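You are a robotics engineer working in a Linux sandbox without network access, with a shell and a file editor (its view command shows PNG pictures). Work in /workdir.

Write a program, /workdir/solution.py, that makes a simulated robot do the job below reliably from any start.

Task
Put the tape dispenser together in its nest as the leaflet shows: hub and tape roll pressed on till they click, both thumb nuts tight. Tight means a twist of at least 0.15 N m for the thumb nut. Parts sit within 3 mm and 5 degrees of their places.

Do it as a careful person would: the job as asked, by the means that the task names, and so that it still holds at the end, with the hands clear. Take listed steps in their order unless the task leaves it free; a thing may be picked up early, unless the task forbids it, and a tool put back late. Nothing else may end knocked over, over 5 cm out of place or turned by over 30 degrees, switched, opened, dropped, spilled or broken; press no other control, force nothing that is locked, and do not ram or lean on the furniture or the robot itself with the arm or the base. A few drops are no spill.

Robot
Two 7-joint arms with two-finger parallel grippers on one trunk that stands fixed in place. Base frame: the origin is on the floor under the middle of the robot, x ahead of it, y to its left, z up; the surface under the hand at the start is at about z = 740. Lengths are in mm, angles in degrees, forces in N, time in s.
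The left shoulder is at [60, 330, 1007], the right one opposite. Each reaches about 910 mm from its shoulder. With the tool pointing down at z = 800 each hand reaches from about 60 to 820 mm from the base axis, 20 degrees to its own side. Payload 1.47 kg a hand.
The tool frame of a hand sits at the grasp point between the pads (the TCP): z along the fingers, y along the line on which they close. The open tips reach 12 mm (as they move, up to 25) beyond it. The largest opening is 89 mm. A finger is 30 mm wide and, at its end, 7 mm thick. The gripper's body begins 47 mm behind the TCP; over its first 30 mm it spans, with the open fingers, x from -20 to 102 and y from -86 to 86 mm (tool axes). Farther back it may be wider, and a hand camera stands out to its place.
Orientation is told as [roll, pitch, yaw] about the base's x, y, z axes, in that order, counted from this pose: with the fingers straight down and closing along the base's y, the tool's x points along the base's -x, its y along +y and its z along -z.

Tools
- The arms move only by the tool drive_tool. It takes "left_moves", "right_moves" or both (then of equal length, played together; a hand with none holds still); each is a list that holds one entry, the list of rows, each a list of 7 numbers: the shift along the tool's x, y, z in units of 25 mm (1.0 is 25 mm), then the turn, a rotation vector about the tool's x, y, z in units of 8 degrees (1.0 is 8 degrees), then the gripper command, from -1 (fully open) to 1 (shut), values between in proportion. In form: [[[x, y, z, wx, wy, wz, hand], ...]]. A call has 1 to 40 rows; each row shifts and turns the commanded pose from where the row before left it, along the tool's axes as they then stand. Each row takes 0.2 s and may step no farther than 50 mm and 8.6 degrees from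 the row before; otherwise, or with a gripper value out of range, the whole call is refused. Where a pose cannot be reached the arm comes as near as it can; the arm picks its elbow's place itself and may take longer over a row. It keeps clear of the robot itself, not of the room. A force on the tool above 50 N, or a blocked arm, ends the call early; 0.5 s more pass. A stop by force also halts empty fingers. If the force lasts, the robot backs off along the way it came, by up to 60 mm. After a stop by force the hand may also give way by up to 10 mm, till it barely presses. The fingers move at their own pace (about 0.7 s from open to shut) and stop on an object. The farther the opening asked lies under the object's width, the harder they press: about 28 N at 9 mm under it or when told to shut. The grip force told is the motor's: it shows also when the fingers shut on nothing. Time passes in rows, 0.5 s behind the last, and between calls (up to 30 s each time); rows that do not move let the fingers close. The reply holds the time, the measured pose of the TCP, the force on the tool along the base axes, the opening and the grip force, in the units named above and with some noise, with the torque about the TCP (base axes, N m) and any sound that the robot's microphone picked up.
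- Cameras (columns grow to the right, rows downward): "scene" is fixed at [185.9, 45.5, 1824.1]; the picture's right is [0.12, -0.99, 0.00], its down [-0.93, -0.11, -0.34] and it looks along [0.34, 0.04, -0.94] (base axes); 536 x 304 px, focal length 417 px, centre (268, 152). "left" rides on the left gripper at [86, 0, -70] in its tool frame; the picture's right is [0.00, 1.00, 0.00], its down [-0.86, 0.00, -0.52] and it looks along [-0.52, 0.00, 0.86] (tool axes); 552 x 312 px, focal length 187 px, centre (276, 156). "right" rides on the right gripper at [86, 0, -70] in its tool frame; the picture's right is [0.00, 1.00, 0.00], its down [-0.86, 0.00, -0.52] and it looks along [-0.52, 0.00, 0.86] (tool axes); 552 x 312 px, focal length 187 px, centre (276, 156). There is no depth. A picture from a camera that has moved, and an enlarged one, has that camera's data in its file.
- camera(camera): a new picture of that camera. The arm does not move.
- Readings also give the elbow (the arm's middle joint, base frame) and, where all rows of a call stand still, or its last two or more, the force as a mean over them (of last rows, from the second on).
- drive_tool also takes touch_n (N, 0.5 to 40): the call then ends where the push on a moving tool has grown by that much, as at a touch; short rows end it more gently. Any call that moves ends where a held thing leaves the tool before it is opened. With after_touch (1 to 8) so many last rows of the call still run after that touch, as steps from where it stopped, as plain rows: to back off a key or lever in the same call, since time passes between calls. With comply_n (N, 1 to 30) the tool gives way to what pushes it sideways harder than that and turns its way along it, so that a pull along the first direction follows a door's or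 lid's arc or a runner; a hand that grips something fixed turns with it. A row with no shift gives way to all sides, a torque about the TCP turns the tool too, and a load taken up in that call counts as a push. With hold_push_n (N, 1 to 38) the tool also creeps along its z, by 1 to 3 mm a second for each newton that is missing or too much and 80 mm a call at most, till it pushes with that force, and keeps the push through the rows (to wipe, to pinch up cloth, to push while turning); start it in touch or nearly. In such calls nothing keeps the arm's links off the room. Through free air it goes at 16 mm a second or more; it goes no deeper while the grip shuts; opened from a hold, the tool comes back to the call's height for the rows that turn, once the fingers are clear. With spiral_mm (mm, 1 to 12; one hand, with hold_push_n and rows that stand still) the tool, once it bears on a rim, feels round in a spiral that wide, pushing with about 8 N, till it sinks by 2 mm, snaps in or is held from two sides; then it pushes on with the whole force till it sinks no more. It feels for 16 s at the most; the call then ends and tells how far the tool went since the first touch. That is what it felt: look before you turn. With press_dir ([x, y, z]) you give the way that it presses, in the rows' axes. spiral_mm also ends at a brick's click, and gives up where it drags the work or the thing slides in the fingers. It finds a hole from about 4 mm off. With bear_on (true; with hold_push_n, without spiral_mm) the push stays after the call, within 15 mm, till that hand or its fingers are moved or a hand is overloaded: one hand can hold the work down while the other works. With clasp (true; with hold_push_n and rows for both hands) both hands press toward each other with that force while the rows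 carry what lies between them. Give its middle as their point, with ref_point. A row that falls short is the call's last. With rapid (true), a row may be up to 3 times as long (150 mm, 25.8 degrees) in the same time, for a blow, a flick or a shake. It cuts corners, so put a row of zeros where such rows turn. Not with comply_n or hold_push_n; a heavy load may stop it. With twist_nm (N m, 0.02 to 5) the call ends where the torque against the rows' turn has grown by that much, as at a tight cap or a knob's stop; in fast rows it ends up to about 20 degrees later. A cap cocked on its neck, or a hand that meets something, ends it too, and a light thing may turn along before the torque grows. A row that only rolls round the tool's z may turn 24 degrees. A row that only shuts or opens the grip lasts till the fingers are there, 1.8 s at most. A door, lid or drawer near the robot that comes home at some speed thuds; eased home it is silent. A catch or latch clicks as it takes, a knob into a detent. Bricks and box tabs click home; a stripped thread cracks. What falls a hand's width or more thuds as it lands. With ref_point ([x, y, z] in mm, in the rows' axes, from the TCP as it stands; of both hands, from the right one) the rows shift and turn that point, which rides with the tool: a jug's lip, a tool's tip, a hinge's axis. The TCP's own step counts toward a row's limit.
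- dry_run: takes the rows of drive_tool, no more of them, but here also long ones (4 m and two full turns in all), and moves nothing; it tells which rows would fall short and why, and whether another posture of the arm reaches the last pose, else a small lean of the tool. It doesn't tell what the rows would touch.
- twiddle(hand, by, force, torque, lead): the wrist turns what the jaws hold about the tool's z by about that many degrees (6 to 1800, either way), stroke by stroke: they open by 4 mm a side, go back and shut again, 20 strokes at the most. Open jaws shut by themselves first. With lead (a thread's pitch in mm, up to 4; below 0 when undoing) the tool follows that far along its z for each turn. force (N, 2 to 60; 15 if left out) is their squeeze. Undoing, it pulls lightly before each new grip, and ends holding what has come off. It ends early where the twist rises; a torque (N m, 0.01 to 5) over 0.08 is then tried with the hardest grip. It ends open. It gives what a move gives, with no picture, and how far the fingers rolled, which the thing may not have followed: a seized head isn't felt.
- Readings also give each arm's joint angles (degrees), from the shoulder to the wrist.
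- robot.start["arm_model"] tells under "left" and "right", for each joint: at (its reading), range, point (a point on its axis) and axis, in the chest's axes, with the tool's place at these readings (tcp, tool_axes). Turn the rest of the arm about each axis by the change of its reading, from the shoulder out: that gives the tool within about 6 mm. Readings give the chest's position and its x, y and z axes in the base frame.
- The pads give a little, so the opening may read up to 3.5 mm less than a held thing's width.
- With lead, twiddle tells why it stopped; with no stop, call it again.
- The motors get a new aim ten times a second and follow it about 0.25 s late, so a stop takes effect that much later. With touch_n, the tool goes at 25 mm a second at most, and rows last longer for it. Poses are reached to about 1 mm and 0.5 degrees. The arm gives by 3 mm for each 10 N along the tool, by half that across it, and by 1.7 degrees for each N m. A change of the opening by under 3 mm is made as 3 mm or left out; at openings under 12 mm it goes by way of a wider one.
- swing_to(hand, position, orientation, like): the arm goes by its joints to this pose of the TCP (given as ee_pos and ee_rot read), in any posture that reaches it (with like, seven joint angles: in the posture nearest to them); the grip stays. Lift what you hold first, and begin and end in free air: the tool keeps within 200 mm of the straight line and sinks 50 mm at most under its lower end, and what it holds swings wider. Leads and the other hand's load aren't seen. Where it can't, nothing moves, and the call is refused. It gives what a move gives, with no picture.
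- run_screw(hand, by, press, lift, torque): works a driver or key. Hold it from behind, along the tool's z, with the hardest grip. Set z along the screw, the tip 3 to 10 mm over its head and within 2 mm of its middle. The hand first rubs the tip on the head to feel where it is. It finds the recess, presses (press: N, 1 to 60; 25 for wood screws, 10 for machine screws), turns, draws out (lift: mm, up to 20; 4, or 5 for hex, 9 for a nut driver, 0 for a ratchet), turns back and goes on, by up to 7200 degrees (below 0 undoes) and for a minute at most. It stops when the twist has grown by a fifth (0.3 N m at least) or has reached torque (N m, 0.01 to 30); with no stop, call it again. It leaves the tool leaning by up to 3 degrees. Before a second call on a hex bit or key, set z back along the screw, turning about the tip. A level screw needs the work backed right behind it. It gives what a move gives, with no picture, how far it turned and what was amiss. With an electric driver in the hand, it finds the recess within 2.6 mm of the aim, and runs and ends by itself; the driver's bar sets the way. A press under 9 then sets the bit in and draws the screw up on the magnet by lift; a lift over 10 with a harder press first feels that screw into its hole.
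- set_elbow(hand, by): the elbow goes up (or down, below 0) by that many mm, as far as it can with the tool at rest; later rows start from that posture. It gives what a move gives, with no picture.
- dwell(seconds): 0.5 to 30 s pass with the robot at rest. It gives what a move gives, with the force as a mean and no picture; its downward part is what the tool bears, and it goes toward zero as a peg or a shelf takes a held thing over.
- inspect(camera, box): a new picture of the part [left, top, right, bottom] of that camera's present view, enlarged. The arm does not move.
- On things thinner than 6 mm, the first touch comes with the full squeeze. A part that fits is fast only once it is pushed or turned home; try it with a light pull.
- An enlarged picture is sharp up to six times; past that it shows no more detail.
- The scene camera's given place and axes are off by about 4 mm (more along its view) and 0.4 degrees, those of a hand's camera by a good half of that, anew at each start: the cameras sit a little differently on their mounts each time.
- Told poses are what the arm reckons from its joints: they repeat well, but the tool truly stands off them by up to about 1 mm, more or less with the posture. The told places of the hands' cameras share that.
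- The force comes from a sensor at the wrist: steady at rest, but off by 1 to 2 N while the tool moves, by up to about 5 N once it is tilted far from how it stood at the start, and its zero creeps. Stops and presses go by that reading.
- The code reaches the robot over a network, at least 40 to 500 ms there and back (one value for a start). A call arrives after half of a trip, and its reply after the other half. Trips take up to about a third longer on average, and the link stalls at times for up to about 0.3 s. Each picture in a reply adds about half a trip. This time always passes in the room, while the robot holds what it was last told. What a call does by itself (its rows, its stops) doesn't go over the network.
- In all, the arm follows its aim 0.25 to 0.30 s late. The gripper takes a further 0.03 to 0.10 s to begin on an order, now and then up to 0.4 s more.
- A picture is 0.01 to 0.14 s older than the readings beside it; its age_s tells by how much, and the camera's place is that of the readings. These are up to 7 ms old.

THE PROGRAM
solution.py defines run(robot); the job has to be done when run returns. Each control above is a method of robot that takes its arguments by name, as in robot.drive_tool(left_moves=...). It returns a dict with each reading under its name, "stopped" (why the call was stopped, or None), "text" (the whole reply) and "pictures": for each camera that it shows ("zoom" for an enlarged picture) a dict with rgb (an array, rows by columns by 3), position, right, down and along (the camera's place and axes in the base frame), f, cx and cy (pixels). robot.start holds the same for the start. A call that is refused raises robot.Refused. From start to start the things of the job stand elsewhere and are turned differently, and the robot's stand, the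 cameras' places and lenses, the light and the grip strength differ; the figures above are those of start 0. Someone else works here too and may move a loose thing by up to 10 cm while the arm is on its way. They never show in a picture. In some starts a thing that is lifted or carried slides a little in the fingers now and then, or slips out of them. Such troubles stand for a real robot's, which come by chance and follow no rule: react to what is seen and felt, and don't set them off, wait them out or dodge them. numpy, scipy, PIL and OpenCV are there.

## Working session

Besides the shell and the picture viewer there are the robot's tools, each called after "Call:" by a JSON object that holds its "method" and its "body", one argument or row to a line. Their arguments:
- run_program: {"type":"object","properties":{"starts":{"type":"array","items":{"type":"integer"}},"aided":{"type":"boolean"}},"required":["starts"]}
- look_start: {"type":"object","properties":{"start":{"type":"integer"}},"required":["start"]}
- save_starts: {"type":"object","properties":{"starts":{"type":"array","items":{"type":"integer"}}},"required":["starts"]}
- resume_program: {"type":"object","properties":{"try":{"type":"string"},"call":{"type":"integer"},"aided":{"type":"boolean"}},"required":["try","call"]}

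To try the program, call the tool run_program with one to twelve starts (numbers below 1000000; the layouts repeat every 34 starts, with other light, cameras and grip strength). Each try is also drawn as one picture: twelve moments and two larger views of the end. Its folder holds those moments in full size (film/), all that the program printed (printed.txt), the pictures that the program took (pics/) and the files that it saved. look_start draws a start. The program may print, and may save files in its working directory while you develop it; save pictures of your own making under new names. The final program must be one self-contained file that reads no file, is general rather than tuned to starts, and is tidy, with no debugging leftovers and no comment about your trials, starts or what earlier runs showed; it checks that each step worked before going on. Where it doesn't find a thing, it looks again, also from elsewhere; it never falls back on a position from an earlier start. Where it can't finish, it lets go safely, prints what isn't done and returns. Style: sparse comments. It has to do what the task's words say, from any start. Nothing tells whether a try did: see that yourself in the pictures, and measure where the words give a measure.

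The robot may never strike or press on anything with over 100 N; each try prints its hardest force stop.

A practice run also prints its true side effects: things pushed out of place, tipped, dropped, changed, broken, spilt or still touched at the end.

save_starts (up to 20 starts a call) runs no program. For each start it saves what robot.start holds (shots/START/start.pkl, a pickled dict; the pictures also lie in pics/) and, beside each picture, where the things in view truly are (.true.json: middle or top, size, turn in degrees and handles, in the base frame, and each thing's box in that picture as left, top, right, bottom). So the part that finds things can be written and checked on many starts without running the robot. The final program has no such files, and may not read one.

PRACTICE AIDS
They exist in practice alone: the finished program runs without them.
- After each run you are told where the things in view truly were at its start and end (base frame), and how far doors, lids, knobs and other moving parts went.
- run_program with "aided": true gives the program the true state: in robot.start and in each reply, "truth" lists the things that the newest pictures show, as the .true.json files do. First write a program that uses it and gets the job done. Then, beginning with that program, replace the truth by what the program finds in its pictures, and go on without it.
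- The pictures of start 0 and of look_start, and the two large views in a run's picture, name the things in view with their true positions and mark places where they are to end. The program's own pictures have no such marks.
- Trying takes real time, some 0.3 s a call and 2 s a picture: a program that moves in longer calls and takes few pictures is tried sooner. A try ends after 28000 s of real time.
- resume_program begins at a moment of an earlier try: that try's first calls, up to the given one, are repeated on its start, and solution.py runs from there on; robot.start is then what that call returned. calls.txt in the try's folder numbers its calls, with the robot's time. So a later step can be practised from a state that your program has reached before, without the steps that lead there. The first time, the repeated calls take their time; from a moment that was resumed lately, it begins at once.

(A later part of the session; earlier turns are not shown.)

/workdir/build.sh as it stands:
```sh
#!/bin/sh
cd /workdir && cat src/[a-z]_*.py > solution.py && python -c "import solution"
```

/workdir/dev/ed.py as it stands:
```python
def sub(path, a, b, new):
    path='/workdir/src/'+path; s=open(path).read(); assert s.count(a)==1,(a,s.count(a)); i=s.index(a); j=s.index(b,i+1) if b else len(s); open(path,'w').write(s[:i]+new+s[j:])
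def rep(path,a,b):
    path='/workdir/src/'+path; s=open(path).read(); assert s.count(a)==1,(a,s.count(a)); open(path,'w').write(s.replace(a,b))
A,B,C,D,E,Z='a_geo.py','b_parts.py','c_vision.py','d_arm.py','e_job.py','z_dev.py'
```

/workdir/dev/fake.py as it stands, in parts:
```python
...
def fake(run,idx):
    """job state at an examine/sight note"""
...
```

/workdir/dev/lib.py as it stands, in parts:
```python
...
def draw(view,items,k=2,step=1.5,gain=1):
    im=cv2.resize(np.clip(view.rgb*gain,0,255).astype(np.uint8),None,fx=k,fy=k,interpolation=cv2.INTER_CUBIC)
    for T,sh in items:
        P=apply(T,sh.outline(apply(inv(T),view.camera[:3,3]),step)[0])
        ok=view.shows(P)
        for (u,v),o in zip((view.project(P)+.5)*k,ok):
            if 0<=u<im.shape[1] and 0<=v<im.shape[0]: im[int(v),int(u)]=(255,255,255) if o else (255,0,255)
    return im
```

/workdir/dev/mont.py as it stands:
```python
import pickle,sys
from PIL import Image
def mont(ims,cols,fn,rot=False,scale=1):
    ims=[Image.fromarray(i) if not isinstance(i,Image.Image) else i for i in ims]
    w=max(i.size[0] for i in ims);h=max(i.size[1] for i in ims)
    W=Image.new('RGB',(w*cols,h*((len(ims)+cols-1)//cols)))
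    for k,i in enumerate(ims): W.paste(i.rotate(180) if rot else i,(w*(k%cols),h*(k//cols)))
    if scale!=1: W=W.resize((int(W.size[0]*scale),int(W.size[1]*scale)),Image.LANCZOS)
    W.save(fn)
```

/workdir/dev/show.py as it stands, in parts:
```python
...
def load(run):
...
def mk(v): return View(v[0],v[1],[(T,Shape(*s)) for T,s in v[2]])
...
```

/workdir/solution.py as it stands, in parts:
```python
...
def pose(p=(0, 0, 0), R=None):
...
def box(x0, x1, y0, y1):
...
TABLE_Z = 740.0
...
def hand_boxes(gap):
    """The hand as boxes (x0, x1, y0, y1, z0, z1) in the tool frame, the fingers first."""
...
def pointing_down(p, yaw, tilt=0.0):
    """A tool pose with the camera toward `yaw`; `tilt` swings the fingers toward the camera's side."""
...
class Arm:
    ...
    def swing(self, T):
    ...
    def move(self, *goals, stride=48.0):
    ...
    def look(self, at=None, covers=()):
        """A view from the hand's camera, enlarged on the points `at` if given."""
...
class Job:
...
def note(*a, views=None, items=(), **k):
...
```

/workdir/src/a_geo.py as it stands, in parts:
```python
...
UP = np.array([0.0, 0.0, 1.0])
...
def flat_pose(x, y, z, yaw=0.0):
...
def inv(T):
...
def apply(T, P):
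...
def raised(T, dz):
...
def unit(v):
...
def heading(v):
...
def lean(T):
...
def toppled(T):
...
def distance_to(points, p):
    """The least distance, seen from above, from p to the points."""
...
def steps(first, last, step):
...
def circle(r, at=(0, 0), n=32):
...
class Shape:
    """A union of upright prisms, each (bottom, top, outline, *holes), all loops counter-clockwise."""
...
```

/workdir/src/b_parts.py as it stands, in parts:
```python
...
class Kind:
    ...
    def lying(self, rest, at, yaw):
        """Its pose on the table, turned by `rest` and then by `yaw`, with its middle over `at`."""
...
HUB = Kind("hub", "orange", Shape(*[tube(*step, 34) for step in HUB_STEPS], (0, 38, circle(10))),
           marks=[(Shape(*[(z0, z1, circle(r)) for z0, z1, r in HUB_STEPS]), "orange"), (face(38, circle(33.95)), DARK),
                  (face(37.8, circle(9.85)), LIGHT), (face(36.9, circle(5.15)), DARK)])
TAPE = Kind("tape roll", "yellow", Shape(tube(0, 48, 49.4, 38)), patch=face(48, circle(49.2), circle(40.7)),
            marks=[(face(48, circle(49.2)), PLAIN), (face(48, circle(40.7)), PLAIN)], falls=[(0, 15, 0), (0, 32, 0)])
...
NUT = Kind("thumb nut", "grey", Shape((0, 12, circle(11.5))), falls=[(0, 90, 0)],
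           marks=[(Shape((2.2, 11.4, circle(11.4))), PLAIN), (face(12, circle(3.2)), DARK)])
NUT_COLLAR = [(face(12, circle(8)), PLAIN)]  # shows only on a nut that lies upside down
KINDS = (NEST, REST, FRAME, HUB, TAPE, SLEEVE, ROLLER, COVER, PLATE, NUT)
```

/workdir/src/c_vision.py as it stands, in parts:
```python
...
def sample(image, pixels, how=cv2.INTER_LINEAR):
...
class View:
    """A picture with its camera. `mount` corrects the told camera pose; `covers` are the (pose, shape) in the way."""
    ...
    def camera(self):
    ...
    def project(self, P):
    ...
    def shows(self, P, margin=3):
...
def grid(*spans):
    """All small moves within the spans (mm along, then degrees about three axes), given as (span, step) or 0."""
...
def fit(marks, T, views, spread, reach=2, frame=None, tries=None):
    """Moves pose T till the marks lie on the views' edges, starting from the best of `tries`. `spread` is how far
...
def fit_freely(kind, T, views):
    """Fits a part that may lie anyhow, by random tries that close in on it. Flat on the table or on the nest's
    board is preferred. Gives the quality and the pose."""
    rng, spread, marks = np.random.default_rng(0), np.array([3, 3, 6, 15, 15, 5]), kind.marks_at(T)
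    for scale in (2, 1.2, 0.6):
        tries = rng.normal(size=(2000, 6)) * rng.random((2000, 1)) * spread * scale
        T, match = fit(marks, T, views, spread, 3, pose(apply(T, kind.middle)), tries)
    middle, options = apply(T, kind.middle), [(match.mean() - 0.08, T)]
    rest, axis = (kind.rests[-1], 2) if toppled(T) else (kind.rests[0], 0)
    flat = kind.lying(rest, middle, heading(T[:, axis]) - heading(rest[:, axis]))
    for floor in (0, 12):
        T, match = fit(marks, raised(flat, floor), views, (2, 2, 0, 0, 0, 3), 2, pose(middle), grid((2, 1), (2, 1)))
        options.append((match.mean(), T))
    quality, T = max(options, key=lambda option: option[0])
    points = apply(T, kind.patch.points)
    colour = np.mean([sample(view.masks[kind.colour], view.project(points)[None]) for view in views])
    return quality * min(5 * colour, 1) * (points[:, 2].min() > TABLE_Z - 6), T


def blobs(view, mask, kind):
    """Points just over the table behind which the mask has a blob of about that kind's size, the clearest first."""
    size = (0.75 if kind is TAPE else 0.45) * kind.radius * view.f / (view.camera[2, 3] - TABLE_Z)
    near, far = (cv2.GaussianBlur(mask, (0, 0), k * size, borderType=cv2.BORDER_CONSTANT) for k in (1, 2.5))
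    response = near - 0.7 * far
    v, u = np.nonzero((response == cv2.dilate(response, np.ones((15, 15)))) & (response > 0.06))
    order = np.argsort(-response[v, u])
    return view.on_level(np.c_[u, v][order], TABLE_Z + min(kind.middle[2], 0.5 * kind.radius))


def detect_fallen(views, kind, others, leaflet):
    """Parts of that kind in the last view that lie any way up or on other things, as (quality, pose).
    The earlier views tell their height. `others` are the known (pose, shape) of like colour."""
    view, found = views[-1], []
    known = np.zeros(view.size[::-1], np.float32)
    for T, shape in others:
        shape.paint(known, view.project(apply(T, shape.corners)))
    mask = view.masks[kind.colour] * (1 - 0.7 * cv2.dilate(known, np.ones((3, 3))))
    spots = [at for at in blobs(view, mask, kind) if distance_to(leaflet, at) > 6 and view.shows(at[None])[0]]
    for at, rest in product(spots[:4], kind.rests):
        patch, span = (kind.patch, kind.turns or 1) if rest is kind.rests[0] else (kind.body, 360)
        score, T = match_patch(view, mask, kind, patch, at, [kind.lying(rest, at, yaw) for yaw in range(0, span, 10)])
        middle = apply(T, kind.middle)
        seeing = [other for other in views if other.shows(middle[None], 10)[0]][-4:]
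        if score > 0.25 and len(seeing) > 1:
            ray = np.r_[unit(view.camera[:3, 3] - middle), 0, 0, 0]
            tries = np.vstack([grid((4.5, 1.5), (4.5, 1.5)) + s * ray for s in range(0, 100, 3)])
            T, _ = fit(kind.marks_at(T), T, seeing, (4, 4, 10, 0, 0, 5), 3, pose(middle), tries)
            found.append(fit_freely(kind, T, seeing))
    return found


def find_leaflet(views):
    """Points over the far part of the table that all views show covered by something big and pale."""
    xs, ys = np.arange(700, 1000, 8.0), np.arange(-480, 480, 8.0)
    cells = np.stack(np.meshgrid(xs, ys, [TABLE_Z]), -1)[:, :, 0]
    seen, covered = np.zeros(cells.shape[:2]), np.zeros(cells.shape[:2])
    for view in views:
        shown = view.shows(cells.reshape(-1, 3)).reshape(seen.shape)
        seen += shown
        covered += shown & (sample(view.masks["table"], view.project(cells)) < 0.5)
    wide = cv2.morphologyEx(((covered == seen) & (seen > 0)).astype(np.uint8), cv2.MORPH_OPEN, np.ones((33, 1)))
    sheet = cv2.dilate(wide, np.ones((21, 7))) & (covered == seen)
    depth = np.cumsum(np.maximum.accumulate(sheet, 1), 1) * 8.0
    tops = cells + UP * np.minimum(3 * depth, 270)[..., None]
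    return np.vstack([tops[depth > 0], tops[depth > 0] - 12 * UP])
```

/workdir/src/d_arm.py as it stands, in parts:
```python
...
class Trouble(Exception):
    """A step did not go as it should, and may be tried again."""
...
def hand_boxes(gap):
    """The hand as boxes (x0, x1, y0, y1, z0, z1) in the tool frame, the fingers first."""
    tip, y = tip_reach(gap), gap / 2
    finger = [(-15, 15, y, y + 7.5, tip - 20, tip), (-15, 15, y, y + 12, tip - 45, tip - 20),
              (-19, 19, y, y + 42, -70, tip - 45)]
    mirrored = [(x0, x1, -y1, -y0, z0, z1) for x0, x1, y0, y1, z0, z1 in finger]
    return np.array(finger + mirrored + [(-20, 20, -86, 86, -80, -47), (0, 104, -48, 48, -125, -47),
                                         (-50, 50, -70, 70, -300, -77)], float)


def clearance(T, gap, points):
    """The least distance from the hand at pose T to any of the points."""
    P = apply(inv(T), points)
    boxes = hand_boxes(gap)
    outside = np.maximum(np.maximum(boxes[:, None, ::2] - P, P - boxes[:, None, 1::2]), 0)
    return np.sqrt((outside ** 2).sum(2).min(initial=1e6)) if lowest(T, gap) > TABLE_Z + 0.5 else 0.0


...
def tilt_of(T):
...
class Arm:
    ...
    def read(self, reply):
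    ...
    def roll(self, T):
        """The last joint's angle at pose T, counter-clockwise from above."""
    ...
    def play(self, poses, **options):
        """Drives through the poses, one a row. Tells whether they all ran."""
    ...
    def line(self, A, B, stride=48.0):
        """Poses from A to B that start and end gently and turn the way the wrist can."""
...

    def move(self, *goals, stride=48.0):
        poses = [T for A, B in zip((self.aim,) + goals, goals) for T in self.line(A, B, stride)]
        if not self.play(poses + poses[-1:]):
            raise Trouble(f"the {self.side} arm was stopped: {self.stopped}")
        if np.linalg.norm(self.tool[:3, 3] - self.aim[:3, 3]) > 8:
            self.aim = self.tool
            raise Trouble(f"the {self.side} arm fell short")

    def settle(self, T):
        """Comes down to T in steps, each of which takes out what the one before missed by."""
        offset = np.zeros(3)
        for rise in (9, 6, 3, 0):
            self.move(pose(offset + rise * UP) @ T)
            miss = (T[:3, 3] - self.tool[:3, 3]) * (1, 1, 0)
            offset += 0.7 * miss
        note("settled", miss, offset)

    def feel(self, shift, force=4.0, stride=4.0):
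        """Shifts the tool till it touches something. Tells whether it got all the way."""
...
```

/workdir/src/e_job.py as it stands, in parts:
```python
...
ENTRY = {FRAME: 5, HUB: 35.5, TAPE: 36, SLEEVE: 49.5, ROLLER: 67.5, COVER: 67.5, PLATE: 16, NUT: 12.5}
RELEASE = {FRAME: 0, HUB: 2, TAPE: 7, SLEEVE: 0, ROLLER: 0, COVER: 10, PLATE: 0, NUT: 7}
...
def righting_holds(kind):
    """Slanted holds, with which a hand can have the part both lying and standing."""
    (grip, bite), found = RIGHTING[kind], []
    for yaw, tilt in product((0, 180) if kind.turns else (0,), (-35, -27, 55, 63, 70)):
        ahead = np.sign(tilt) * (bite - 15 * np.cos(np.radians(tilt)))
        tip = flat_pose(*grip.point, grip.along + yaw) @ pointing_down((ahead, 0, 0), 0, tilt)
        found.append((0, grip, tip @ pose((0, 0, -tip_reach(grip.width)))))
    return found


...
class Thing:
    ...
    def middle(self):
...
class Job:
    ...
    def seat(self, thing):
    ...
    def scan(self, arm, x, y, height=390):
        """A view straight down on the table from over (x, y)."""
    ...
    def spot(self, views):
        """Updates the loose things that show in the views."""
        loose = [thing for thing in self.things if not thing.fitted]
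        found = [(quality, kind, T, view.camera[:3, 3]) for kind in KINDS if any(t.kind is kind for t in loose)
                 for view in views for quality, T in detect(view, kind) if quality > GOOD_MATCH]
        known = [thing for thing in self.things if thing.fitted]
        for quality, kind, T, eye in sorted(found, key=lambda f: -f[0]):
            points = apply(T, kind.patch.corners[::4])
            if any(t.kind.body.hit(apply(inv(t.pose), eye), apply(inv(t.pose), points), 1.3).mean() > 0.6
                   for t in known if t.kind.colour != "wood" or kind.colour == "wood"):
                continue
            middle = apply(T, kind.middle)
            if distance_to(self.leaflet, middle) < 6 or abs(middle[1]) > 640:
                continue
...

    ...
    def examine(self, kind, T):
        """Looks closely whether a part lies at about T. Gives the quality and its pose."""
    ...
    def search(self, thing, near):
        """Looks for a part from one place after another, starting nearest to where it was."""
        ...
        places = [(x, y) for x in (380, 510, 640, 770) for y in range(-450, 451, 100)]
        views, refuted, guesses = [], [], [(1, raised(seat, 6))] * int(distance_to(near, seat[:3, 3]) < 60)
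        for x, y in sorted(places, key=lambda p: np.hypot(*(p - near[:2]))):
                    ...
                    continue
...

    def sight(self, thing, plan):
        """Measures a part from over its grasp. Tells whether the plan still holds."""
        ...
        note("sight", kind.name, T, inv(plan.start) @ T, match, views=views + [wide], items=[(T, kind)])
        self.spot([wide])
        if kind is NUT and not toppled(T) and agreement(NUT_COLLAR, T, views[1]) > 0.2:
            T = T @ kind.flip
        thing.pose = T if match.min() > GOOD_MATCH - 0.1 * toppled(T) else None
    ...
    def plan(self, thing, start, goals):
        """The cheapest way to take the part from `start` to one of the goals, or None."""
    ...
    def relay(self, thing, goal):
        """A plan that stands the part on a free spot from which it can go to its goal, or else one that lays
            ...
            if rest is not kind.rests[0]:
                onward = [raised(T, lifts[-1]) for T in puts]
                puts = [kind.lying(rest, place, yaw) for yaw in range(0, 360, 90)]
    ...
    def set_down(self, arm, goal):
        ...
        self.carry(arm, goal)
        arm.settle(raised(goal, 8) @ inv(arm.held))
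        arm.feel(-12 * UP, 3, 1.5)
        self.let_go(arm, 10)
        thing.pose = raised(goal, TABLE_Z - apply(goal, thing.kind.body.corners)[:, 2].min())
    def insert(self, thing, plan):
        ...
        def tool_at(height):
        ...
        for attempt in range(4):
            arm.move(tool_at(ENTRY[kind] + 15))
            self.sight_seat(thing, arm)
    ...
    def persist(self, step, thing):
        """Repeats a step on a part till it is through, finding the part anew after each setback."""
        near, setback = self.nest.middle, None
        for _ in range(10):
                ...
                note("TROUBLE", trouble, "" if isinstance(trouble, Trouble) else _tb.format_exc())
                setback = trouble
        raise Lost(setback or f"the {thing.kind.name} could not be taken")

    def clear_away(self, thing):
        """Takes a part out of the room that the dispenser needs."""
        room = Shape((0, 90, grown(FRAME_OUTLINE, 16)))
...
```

View /workdir/dev/a.png

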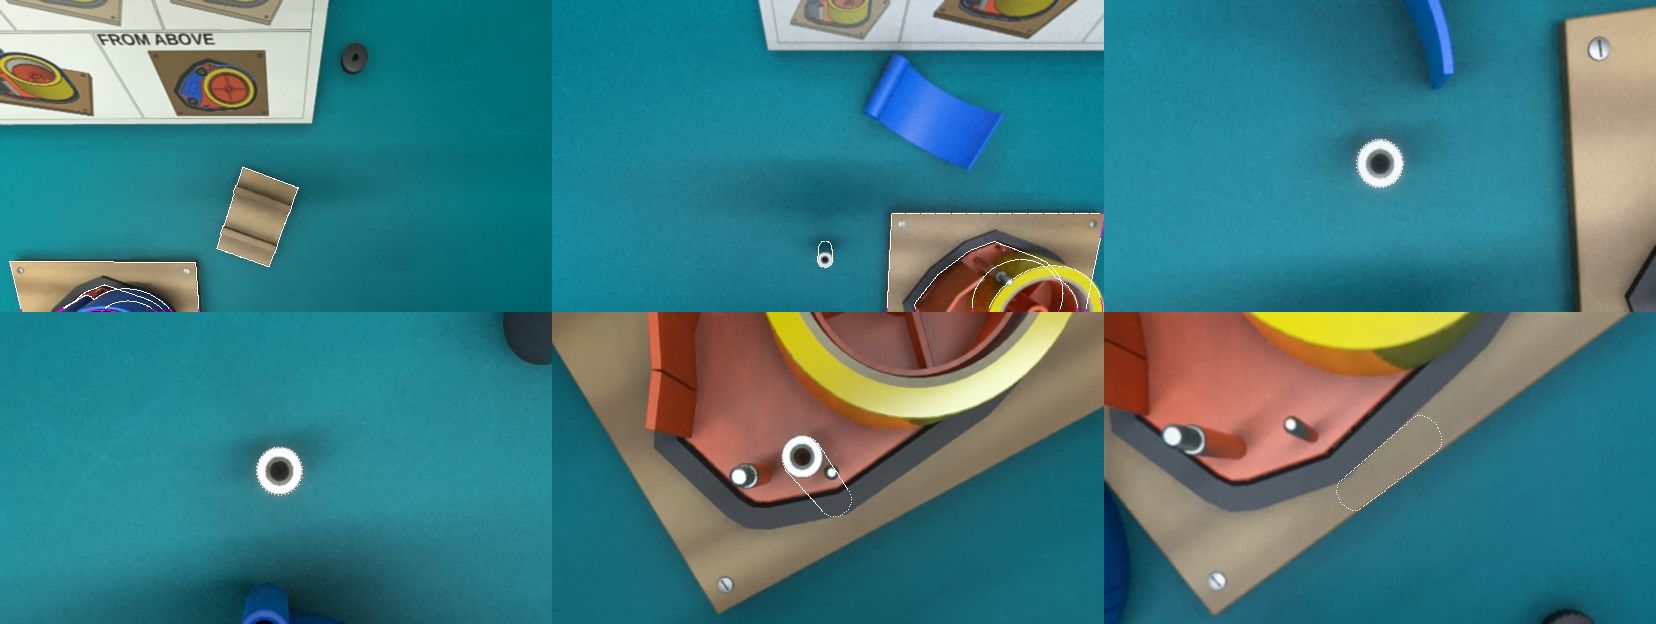

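```bash
cd /workdir && python - <<'EOF'
import json,glob,collections
seen={}
for f in glob.glob('shots/*/pics/*.true.json')+glob.glob('shots/*/*.true.json'):
    d=json.load(open(f)); d=d if isinstance(d,list) else d.get('things',d)
    for t in d:
        if 'leaf' in t['name']: seen[int(f.split('/')[1])]=(t['centre'],t['size'],t['yaw'],t['tilt'])
for k in sorted(seen)[:4]: print(k,seen[k])
print(len(seen),collections.Counter(str(v[1])+str(v[3]) for v in seen.values()),sorted(v[2] for v in seen.values()))
EOF
grep -h "truth dispenser leaflet" runs/02*/log.txt runs/019*/log.txt | awk '{print $4,$5,$6,$8,$10}' | sort -u | tr '\n' ';'
./build.sh && cat >> solution.py <<'EOF'
def _run(robot):
    job = Job(robot); L, R = job.arms
    for arm in job.arms:
        y = arm.sign * np.clip(arm.sign * arm.tool[1, 3], 300, 450)
        arm.move(pose((400, y, TABLE_Z + 320), arm.tool[:3, :3]))
    for arm in job.arms: arm.swing(arm.home)
    R.asked_gap = 30
    L.move(pointing_down((450, 200, 1050), 90, -45))
    for yaw in (-90, 0, 90):
        R.move(pointing_down((450, -180, 880), yaw))
        v = L.look(R.tool[:3, 3] + np.array([[0, 0, -40], [0, 0, 300]]))
        note('hand', views=[v], shapes=[(R.tool, [(z0, z1, box(x0, x1, y0, y1))]) for x0, x1, y0, y1, z0, z1 in hand_boxes(30)], tool=R.tool)
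EOF
```

```text
1 ([896.0, 38.0, 873.0], [420.0, 193.0, 265.0], -94.0, 0)
1 Counter({'[420.0, 193.0, 265.0]0': 1}) [-94.0]
(883.0, 77.0, 873.0) 0 -86.0;(886.0, -11.0, 873.0) 0 -91.0;(891.0, 5.0, 873.0) 0 -95.0;(896.0, 31.0, 873.0) 0 -87.0;(896.0, 76.0, 873.0) 0 -91.0;(899.0, -63.0, 873.0) 0 -89.0;(899.0, 63.0, 873.0) 0 -91.0;(901.0, -59.0, 873.0) 0 -90.0;(903.0, 7.0, 873.0) 0 -92.0;(903.0, 84.0, 873.0) 0 -88.0;(905.0, 16.0, 873.0) 0 -93.0;(906.0, 19.0, 873.0) 0 -90.0;(906.0, 83.0, 873.0) 0 -89.0;(909.0, 130.0, 873.0) 0 -90.0;(909.0, 40.0, 873.0) 0 -90.0;(911.0, -22.0, 873.0) 0 -92.0;(911.0, 24.0, 873.0) 0 -91.0;(911.0, 5.0, 873.0) 0 -90.0;(911.0, 74.0, 873.0) 0 -89.0;(912.0, 35.0, 873.0) 0 -89.0;(914.0, -90.0, 873.0) 0 -91.0;(915.0, 185.0, 873.0) 0 -90.0;(916.0, 43.0, 873.0) 0 -90.0;(929.0, 120.0, 873.0) 0 -91.0;(945.0, 80.0, 873.0) 0 -92.0;(956.0, 65.0, 873.0) 0 -87.0;(959.0, 9.0, 873.0) 0 -88.0;(959.0, 90.0, 873.0) 0 -90.0;(962.0, 38.0, 873.0) 0 -89.0;(964.0, 106.0, 873.0) 0 -91.0;(966.0, 96.0, 873.0) 0 -90.0;
```

Call:
{"method": "run_program", "body": {
  "starts": [31],
  "aided": true
}}

```text
start 31: the program ran to its end; ended at 28 s after 11 calls; force stops 0; side effects: none; picture: runs/024_start31/film.png
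truly, at the start (base frame, mm): dispenser frame middle [449.0, 333.0, 776.0], turned 148.0 degrees; guide sleeve middle [721.0, 360.0, 765.0], turned -38.0 degrees; rubber roller middle [662.0, 354.0, 765.0], turned 168.0 degrees; palm cover middle [689.0, 479.0, 765.0], turned 8.0 degrees; side plate middle [729.0, -40.0, 759.0], turned -3.0 degrees; roll hub middle [525.0, -121.0, 759.0], turned -43.0 degrees; spare tape roll middle [486.0, -272.0, 764.0], turned -142.0 degrees; thumb nut middle [868.0, -118.0, 746.0], turned 37.0 degrees; thumb nut middle [660.0, -137.0, 746.0], turned -118.0 degrees; plate rest middle [721.0, -26.0, 747.0], turned -110.0 degrees
truly, at the end (base frame, mm): dispenser frame middle [449.0, 333.0, 776.0], turned 148.0 degrees; guide sleeve middle [721.0, 360.0, 765.0], turned -38.0 degrees; palm cover middle [689.0, 479.0, 765.0], turned 8.0 degrees; side plate middle [729.0, -40.0, 759.0], turned -3.0 degrees; roll hub middle [525.0, -121.0, 759.0], turned -43.0 degrees; spare tape roll middle [486.0, -272.0, 764.0], turned -142.0 degrees; thumb nut middle [868.0, -118.0, 746.0], turned 37.0 degrees; thumb nut middle [660.0, -137.0, 746.0], turned -118.0 degrees; plate rest middle [721.0, -26.0, 747.0], turned -110.0 degrees
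```

```bash
cd /workdir/dev && cat > t11.py <<'EOF'
from show import *
ims=[]
for n in load('024_start31'):
    v=mk(n['views'][0]); ims.append(draw(v,[(n['tool'],Shape((z0, z1, box(x0, x1, y0, y1)))) for x0, x1, y0, y1, z0, z1 in hand_boxes(30)],k=2,step=1.5,gain=1.0)[:,300:800])
mont(ims,3,'a.png')
EOF
sed -i 's/(255,255,255) if o/(255,0,0) if o/' lib.py; python t11.py
```

```text
(no output)
```

View /workdir/dev/a.png

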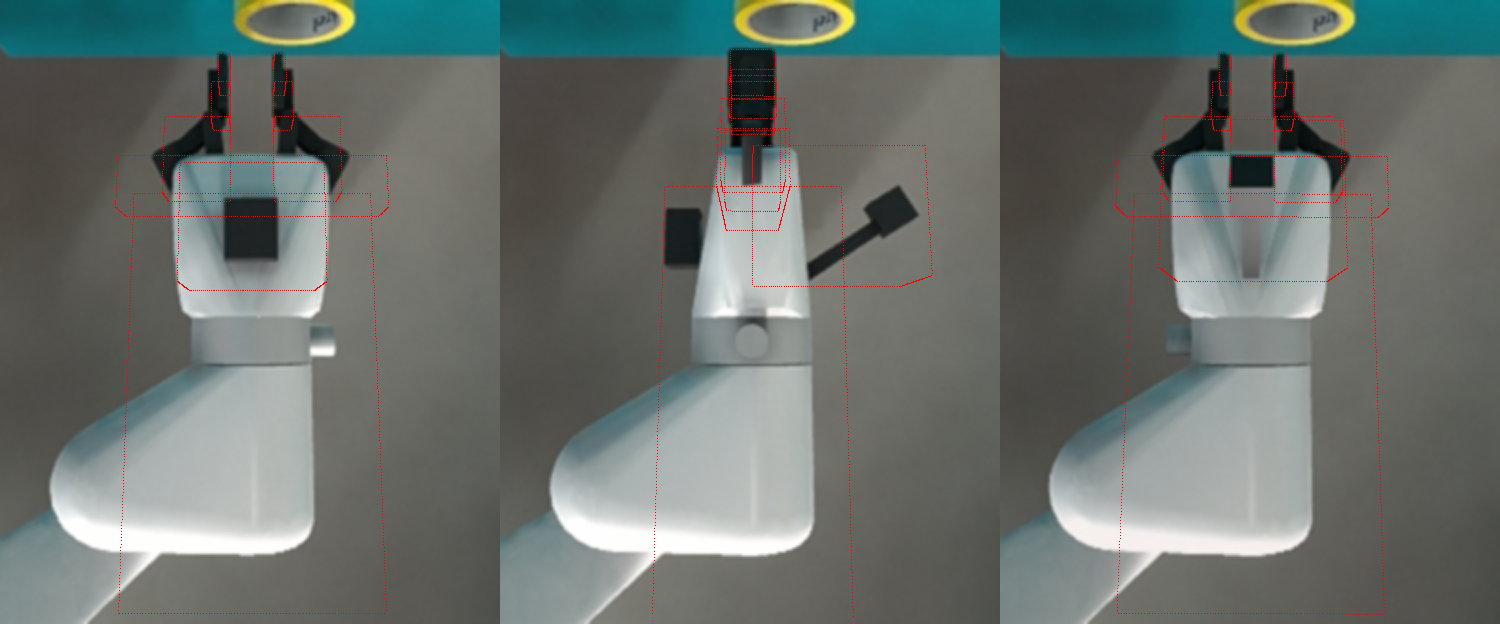

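```bash
cd /workdir/dev && cat > /tmp/e8.py <<'EOF'
from ed import *
sub(D,'              (-19, 19, y, y + 42','def clearance','''              (-19, 19, y, y + 32, -70, tip - 45)]
    mirrored = [(x0, x1, -y1, -y0, z0, z1) for x0, x1, y0, y1, z0, z1 in finger]
    knuckle = 53 + 0.4 * gap
    return np.array(finger + mirrored + [(-25, 25, -52, 52, -80, -47), (-12, 12, -knuckle, knuckle, -72, tip - 54),
                                         (30, 104, -17, 17, -125, -65), (-53, 45, -56, 56, -300, -77)], float)


''')
sub(C,'    depth = np.cumsum(np.maximum',None,'''    rows, front = np.flatnonzero(sheet.any(1)), xs[sheet.argmax(1)]
    if not len(rows):
        return np.zeros((0, 3))
    foot = np.polyval(np.polyfit(ys[rows[12:-12]], front[rows[12:-12]], 1), ys)
    rows = rows[(front - foot)[rows] < 14]
    depth = (xs - foot[:, None] + 6)[rows[0]:rows[-1] + 1]
    tops = cells[rows[0]:rows[-1] + 1] + UP * np.minimum(3 * depth, 270)[..., None]
    return np.vstack([tops[depth > 0], tops[depth > 0] - 12 * UP])


def behind(points, eye, p):
    """Whether p, seen from eye, lies on or behind the surface that the points make up."""
    ray = unit(p - eye)
    return np.any((np.linalg.norm(np.cross(points - p, ray), axis=1) < 8) & ((points - p) @ ray < 0))
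''')
rep(C,'''"""Points over the far part of the table that all views show covered by something big and pale."""''','''"""Points on the leaflet, which leans back from where all views show the far table covered by something wide."""''')
rep(C,'''    spots = [at for at in blobs(view, mask, kind) if distance_to(leaflet, at) > 6 and view.shows(at[None])[0]]
''','''    eye = view.camera[:3, 3]
    spots = [at for at in blobs(view, mask, kind) if view.shows(at[None])[0] and not behind(leaflet, eye, at)]
''')
rep(C,'unit(view.camera[:3, 3] - middle)','unit(eye - middle)')
rep(E,'if distance_to(self.leaflet, middle) < 6 or','if behind(self.leaflet, eye, middle) or')
sub(C,'    for floor in (0, 12):','def blobs','''    for floor, play in ((0, 0), (12, 0), (middle[2] - apply(flat, kind.middle)[2], 4)):
        tries = grid((3, 1), (3, 1), (play, 2))
        T, match = fit(marks, raised(flat, floor), views, (2, 2, play, 0, 0, 3), 2, pose(middle), tries)
        options.append((match.mean() - 0.01 * play, T))
    quality, T = max(options, key=lambda option: option[0])
    points = apply(T, kind.patch.points)
    if kind.colour != "grey":
        quality *= min(5 * np.mean([sample(v.masks[kind.colour], v.project(points)[None]) for v in views]), 1)
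    return quality * (points[:, 2].min() > TABLE_Z - 6), T


''')
rep(C,'''Flat on the table or on the nest's
    board is preferred.''','''Lying flat is preferred, best
    on the table or the nest's board.''')
rep(C,'''    flat = kind.lying(rest, middle, heading''','''    flat = kind.lying(rest, middle if toppled(T) else middle + T[:3, 2] * kind.height / 2, heading''')
rep(C,'''    flat = kind.lying(rest, middle if toppled(T) else middle + T[:3, 2] * kind.height / 2, heading(T[:, axis]) - heading(rest[:, axis]))
''','''    top = middle if toppled(T) else middle + T[:3, 2] * kind.height / 2
    flat = kind.lying(rest, top, heading(T[:, axis]) - heading(rest[:, axis]))
''')
rep(E,'(-35, -27, 55, 63, 70)','(-44, -35, -27, 46, 55, 63, 70)')
rep(E,'onward = [raised(T, lifts[-1]) for T in puts]','onward = [raised(T, min(lifts[-1], 6)) for T in puts]')
rep(E,'''        self.spot([wide])
        if kind is NUT''','''        self.spot([wide])
        T = raised(T, max(TABLE_Z - apply(T, kind.body.corners)[:, 2].min(), 0))
        if kind is NUT''')
sub(E,'        views, refuted, guesses =','    def sight(self','''        views, tried, best = [], [], (0, None)
        guesses = [(1, raised(seat, 6))] if distance_to(near, seat[:3, 3]) < 60 else []
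        for x, y in sorted(places, key=lambda p: np.hypot(*(p - near[:2]))):
            views.append(self.scan(self.arms[int(y + 110 * np.sign(near[1]) < 0)], x, y, 350))
            self.spot(views[-1:])
            note("search", kind.name, x, y, views=views[-1:], items=[(t.pose, t.kind) for t in self.things if t.pose is not None])
            guesses += detect_fallen(views, kind, others, self.leaflet)
            guesses += [] if thing.pose is None else [(0.9, thing.pose)]
            thing.pose, enough = None, max(0.75 - 0.01 * len(views), 0.55)
            for quality, T in sorted(guesses, key=lambda guess: -guess[0]):
                fresh = distance_to(tried, apply(T, kind.middle)) > 4
                if fresh and best[0] < enough and quality > max(0.7 - 0.05 * len(views), 0.35):
                    tried.append(apply(T, kind.middle))
                    best = max(best, self.examine(kind, T), key=lambda found: found[0])
            quality, T = best
            if quality >= enough:
                off, slack = (inv(seat) @ T)[:3, 3], 20 if kind in (HUB, TAPE, NUT) else 2
                thing.fitted = np.hypot(*off[:2]) < 2 and off[2] < slack and lean(T) < 2 and not kind.turns
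                thing.pose = seat if thing.fitted else T
                return
        raise Trouble(f"the {kind.name} was not found")

''')
rep(D,'''        offset = np.zeros(3)
        for rise in (9, 6, 3, 0):
            self.move(pose(offset + rise * UP) @ T)
''','''        offset = np.zeros(3)
        for go, rise in ((self.lower, 9), (self.move, 6), (self.move, 3), (self.move, 0)):
            go(pose(offset + rise * UP) @ T)
''')
rep(D,'''    def settle(self''','''    def lower(self, T):
        """Goes down among the things, slowly enough to stop at a touch."""
        self.move(T, touch_n=10)

    def settle(self''')
rep(D,'def move(self, *goals, stride=48.0):','def move(self, *goals, stride=48.0, **options):')
rep(D,'self.play(poses + poses[-1:]):','self.play(poses + poses[-1:], **options):')
rep(E,'arm.move(tool_at(ENTRY[kind] + 15))','arm.lower(tool_at(ENTRY[kind] + 15))')
rep(E,'''        arm.settle(raised(goal, 8) @ inv(arm.held))
        arm.feel(-12 * UP, 3, 1.5)
''','''        if arm.play(arm.line(arm.aim, raised(goal, 6) @ inv(arm.held)), touch_n=6):
            arm.feel(-10 * UP, 3, 1.5)
''')
sub(E,'        near, setback = self.nest.middle, None','            try:','''        near, setback, history = self.nest.middle, None, []
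        for _ in range(16):
''')
rep(E,'''                setback = trouble
''','''                setback = trouble
                history.append(str(trouble))
                if history.count(history[-1]) > 3:
                    break
''')
EOF
PYTHONPATH=. python /tmp/e8.py; cat > t12.py <<'EOF'
from fake import *
import re
from multiprocessing import Pool
def one(f):
    run=f.split('/')[3]; job,_=fake(run,0); L=job.leaflet
    m=re.search(r'truth dispenser leaflet \((\S+), (\S+),.* yaw (\S+)',open(f[:-9]+'log.txt').read()); s=''
    if m:
        P=apply(inv(flat_pose(float(m[1]),float(m[2]),740,float(m[3])+90)),L[L[:,2]<770]); s='foot %.0f y %.0f %.0f'%(P[:,0].min(),P[:,1].min(),P[:,1].max())
    out=[]
    job.nest.fitted=True
    for t in job.parts:
        if t.pose is None: out.append('?')
        else:
            g=raised(job.seat(t),RELEASE[t.kind]); p=job.plan(t,t.pose,[g]); r=(not p or p.cost>33) and job.relay(t,g)
            out.append(('*%.0f'%r.cost if r else '%.0f'%p.cost if p else 'NONE'))
        t.pose=job.seat(t); t.fitted=True
    return '%s %s %s'%(run[-2:],' '.join(out),s)
if __name__=='__main__':
    with Pool() as p: print(*p.map(one,sorted(sum([glob.glob(f'/workdir/runs/{a}*/notes.pkl') for a in ('019','020','022','023')],[]))),sep='\n')
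EOF
OMP_NUM_THREADS=1 OPENBLAS_NUM_THREADS=1 python t12.py
```

```text
34 3 2 7 6 4 17 *5 2 2 foot -98 y -201 207
37 3 2 7 6 14 9 5 3 2 foot -96 y -205 204
39 2 2 7 6 4 17 15 3 3 foot -96 y -201 207
40 2 2 7 16 4 10 *25 3 3 foot -95 y -201 208
41 3 2 7 6 4 *32 24 2 12 foot -98 y -198 210
42 4 2 7 6 4 9 5 22 2 foot -98 y -203 206
43 *3 2 7 16 4 10 15 12 4 foot -87 y -201 215
44 3 2 7 6 4 13 5 3 3 foot -102 y -203 205
45 3 12 7 6 4 9 3 12 2 foot -97 y -209 207
46 3 2 7 6 14 *16 16 3 3 foot -94 y -208 201
47 *3 2 7 6 4 10 5 3 3 foot -96 y -206 204
48 2 2 7 6 4 *40 15 2 2 foot -90 y -144 208
49 2 2 7 16 4 8 5 22 2 foot -102 y -207 202
50 2 2 7 6 14 *36 15 12 ? foot -96 y -132 204
51 4 2 7 6 4 9 6 3 3 foot -89 y -205 203
52 3 2 7 6 4 19 4 3 2 foot -101 y -201 208
53 5 2 7 27 14 9 25 3 3 foot -91 y -205 211
54 4 2 7 6 4 21 4 3 3 foot -94 y -207 209
55 3 2 7 16 4 22 4 22 2 foot -96 y -205 203
56 3 2 7 6 33 13 15 13 22 foot -92 y -156 205
57 3 22 7 6 4 *30 NONE 2 23 foot -97 y -283 205
58 3 22 7 6 4 23 15 13 2 foot -97 y -197 204
59 5 2 7 27 4 26 3 3 3 foot -89 y -208 208
60 4 2 7 6 14 9 4 3 13 foot -98 y -202 206
61 4 2 7 16 *31 13 4 13 22 foot -91 y -210 206
62 3 2 7 27 4 9 4 13 2 foot -96 y -206 210
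63 4 22 7 6 4 9 NONE 3 2 foot -88 y -203 205
64 3 2 7 6 4 *37 16 13 2 foot -100 y -210 206
65 *3 2 7 6 4 9 4 13 ? foot -89 y -202 206
66 2 2 7 6 4 10 6 3 3 foot -101 y -208 209
67 3 2 7 6 14 9 5 2 2 foot -95 y -202 206
```

```bash
cd /workdir/dev && cat > /tmp/e9.py <<'EOF'
from ed import *
sub(C,'def find_leaflet','def behind','''def find_leaflet(views):
    """Points on the leaflet, which leans back from a line behind which no view shows the table."""
    cells = np.stack(np.meshgrid(steps(700, 1000, 4), steps(-520, 520, 4), [TABLE_Z]), -1)[:, :, 0]
    seen = np.array([view.shows(cells.reshape(-1, 3)).reshape(cells.shape[:2]) for view in views])
    bare = seen & [sample(view.masks["table"], view.project(cells)) > 0.5 for view in views]
    picture = np.float32(seen.any(0) - 2 * bare.any(0))
    x, y = np.meshgrid(steps(-60, 60, 4), steps(-260, 260, 4))
    options = []
    for yaw in range(-9, 10):
        depth = x + y * np.radians(yaw)
        foot = (np.abs(depth) < 24) * np.where((depth > 0) & (np.abs(y) < LEAFLET_WIDTH / 2), 1, -1)
        _, score, _, (i, j) = cv2.minMaxLoc(cv2.matchTemplate(picture, np.float32(foot), cv2.TM_CCORR))
        options.append((score, *(cells[j, i] + (60, 260, 0)), yaw))
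    return apply(flat_pose(*max(options)[1:]), LEAFLET)


''')
rep(B,'''KINDS = (''','''LEAFLET_WIDTH = 420
LEAFLET = np.array([(z / 3 - 4, y, z) for z in steps(0, 270, 8)
                    for y in steps(-LEAFLET_WIDTH / 2 - 5, LEAFLET_WIDTH / 2 + 5, 8)])
KINDS = (''')
EOF
PYTHONPATH=. python /tmp/e9.py; OMP_NUM_THREADS=1 OPENBLAS_NUM_THREADS=1 python t12.py | awk '{printf "%s:%s,%s,%s,%s  ", $1,$7,$12,$14,$15}'; cat > t13.py <<'EOF'
from fake import *
def last(run,name,q=.5): return [int(l.split('@')[1]) for l in open(f'/workdir/runs/{run}/log.txt') if l.startswith('# examine '+name) and float(l.split()[4])>q][-1]
print()
for run,name in (('023_start65','thumb'),('023_start61','palm'),('022_start59','palm')):
    job,t=fake(run,last(run,name)); k=t.kind; p=job.relay(t,raised(job.seat(t),RELEASE[k]))
    print(run,name,p and (p.cost,p.arm.side,tilt_of(p.start@p.hold),p.arm.roll(p.start@p.hold),clearance(p.start@p.hold,p.opening,job.leaflet)))
# slope check
job,_=fake('023_start65',0); N=load('023_start65'); st=pickle.load(open('/workdir/shots/31/start.pkl','rb'))
ims=[]
for v in [View(st['pictures']['scene'],np.zeros(6))]+[mk(n['views'][2]) for n in N if n['tag']=='sight' and n['items'][0][1]=='side plate'][:1]:
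    im=np.clip(v.rgb,0,255).astype(np.uint8).copy(); L=job.leaflet.reshape(35,-1,3)
    for u in v.project(np.vstack([L[0],L[-1],L[:,0],L[:,-1]])): cv2.circle(im,(int(u[0]),int(u[1])),1,(255,0,0),-1)
    ims.append(cv2.resize(im,(552,312)))
mont(ims,2,'a.png')
EOF
python t13.py
```

```text
34:17,-102,-212,218  37:9,-97,-212,218  39:17,-100,-212,218  40:10,-99,-211,219  41:*32,-99,-213,217  42:9,-96,-217,213  43:10,-103,-212,218  44:13,-102,-214,216  45:9,-99,-216,214  46:*16,-98,-219,211  47:10,-99,-216,214  48:*40,-102,-215,215  49:8,-103,-217,213  50:*36,-98,-215,215  51:9,-105,-216,214  52:19,-103,-216,214  53:9,-103,-212,218  54:21,-98,-214,216  55:22,-99,-216,214  56:13,-100,-215,215  57:*30,-101,-214,216  58:23,-100,-215,215  59:26,-105,-215,215  60:9,-99,-213,217  61:13,-103,-217,213  62:9,-104,-213,217  63:9,-100,-214,216  64:*37,-104,-217,213  65:9,-101,-213,217  66:10,-99,-214,216  67:9,-99,-213,217  
023_start65 thumb None
023_start61 palm None
022_start59 palm None
```

View /workdir/dev/a.png

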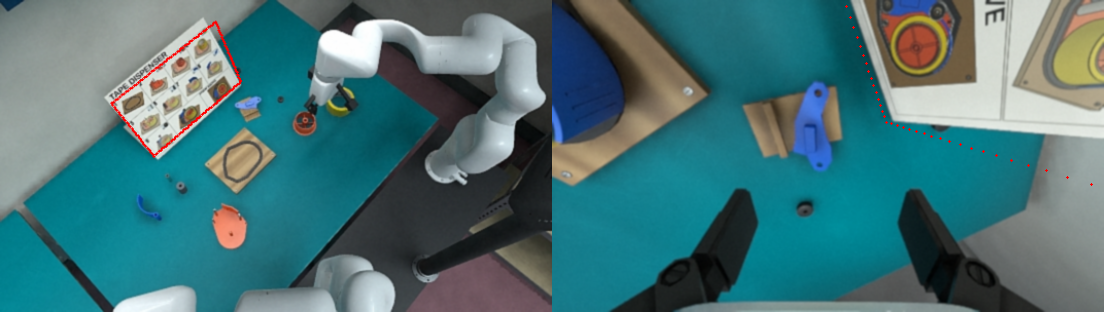

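```bash
cd /workdir/dev && sed -i 's|(z / 3 - 4, y, z)|(0.48 * z - 2, y, z)|' ../src/b_parts.py && python t13.py && sed -i '/^ims=/,$d' t9.py && python t9.py
```

```text
023_start65 thumb None
023_start61 palm None
022_start59 palm (np.float64(46.377489185180394), 'right', np.float64(25.626939468900076), np.float64(67.59209492336332), np.float64(3.370472003129177))
[ 868.31 -117.54  746.  ] [810.25 -85.19 740.  ] [ 947.33  347.   1010.  ]
0 []
10 []
10 []
20 []
20 []
28 []
36 [(-23, 1, 0.0), (0, 1, 0.0), (22, 1, 0.0)]
```

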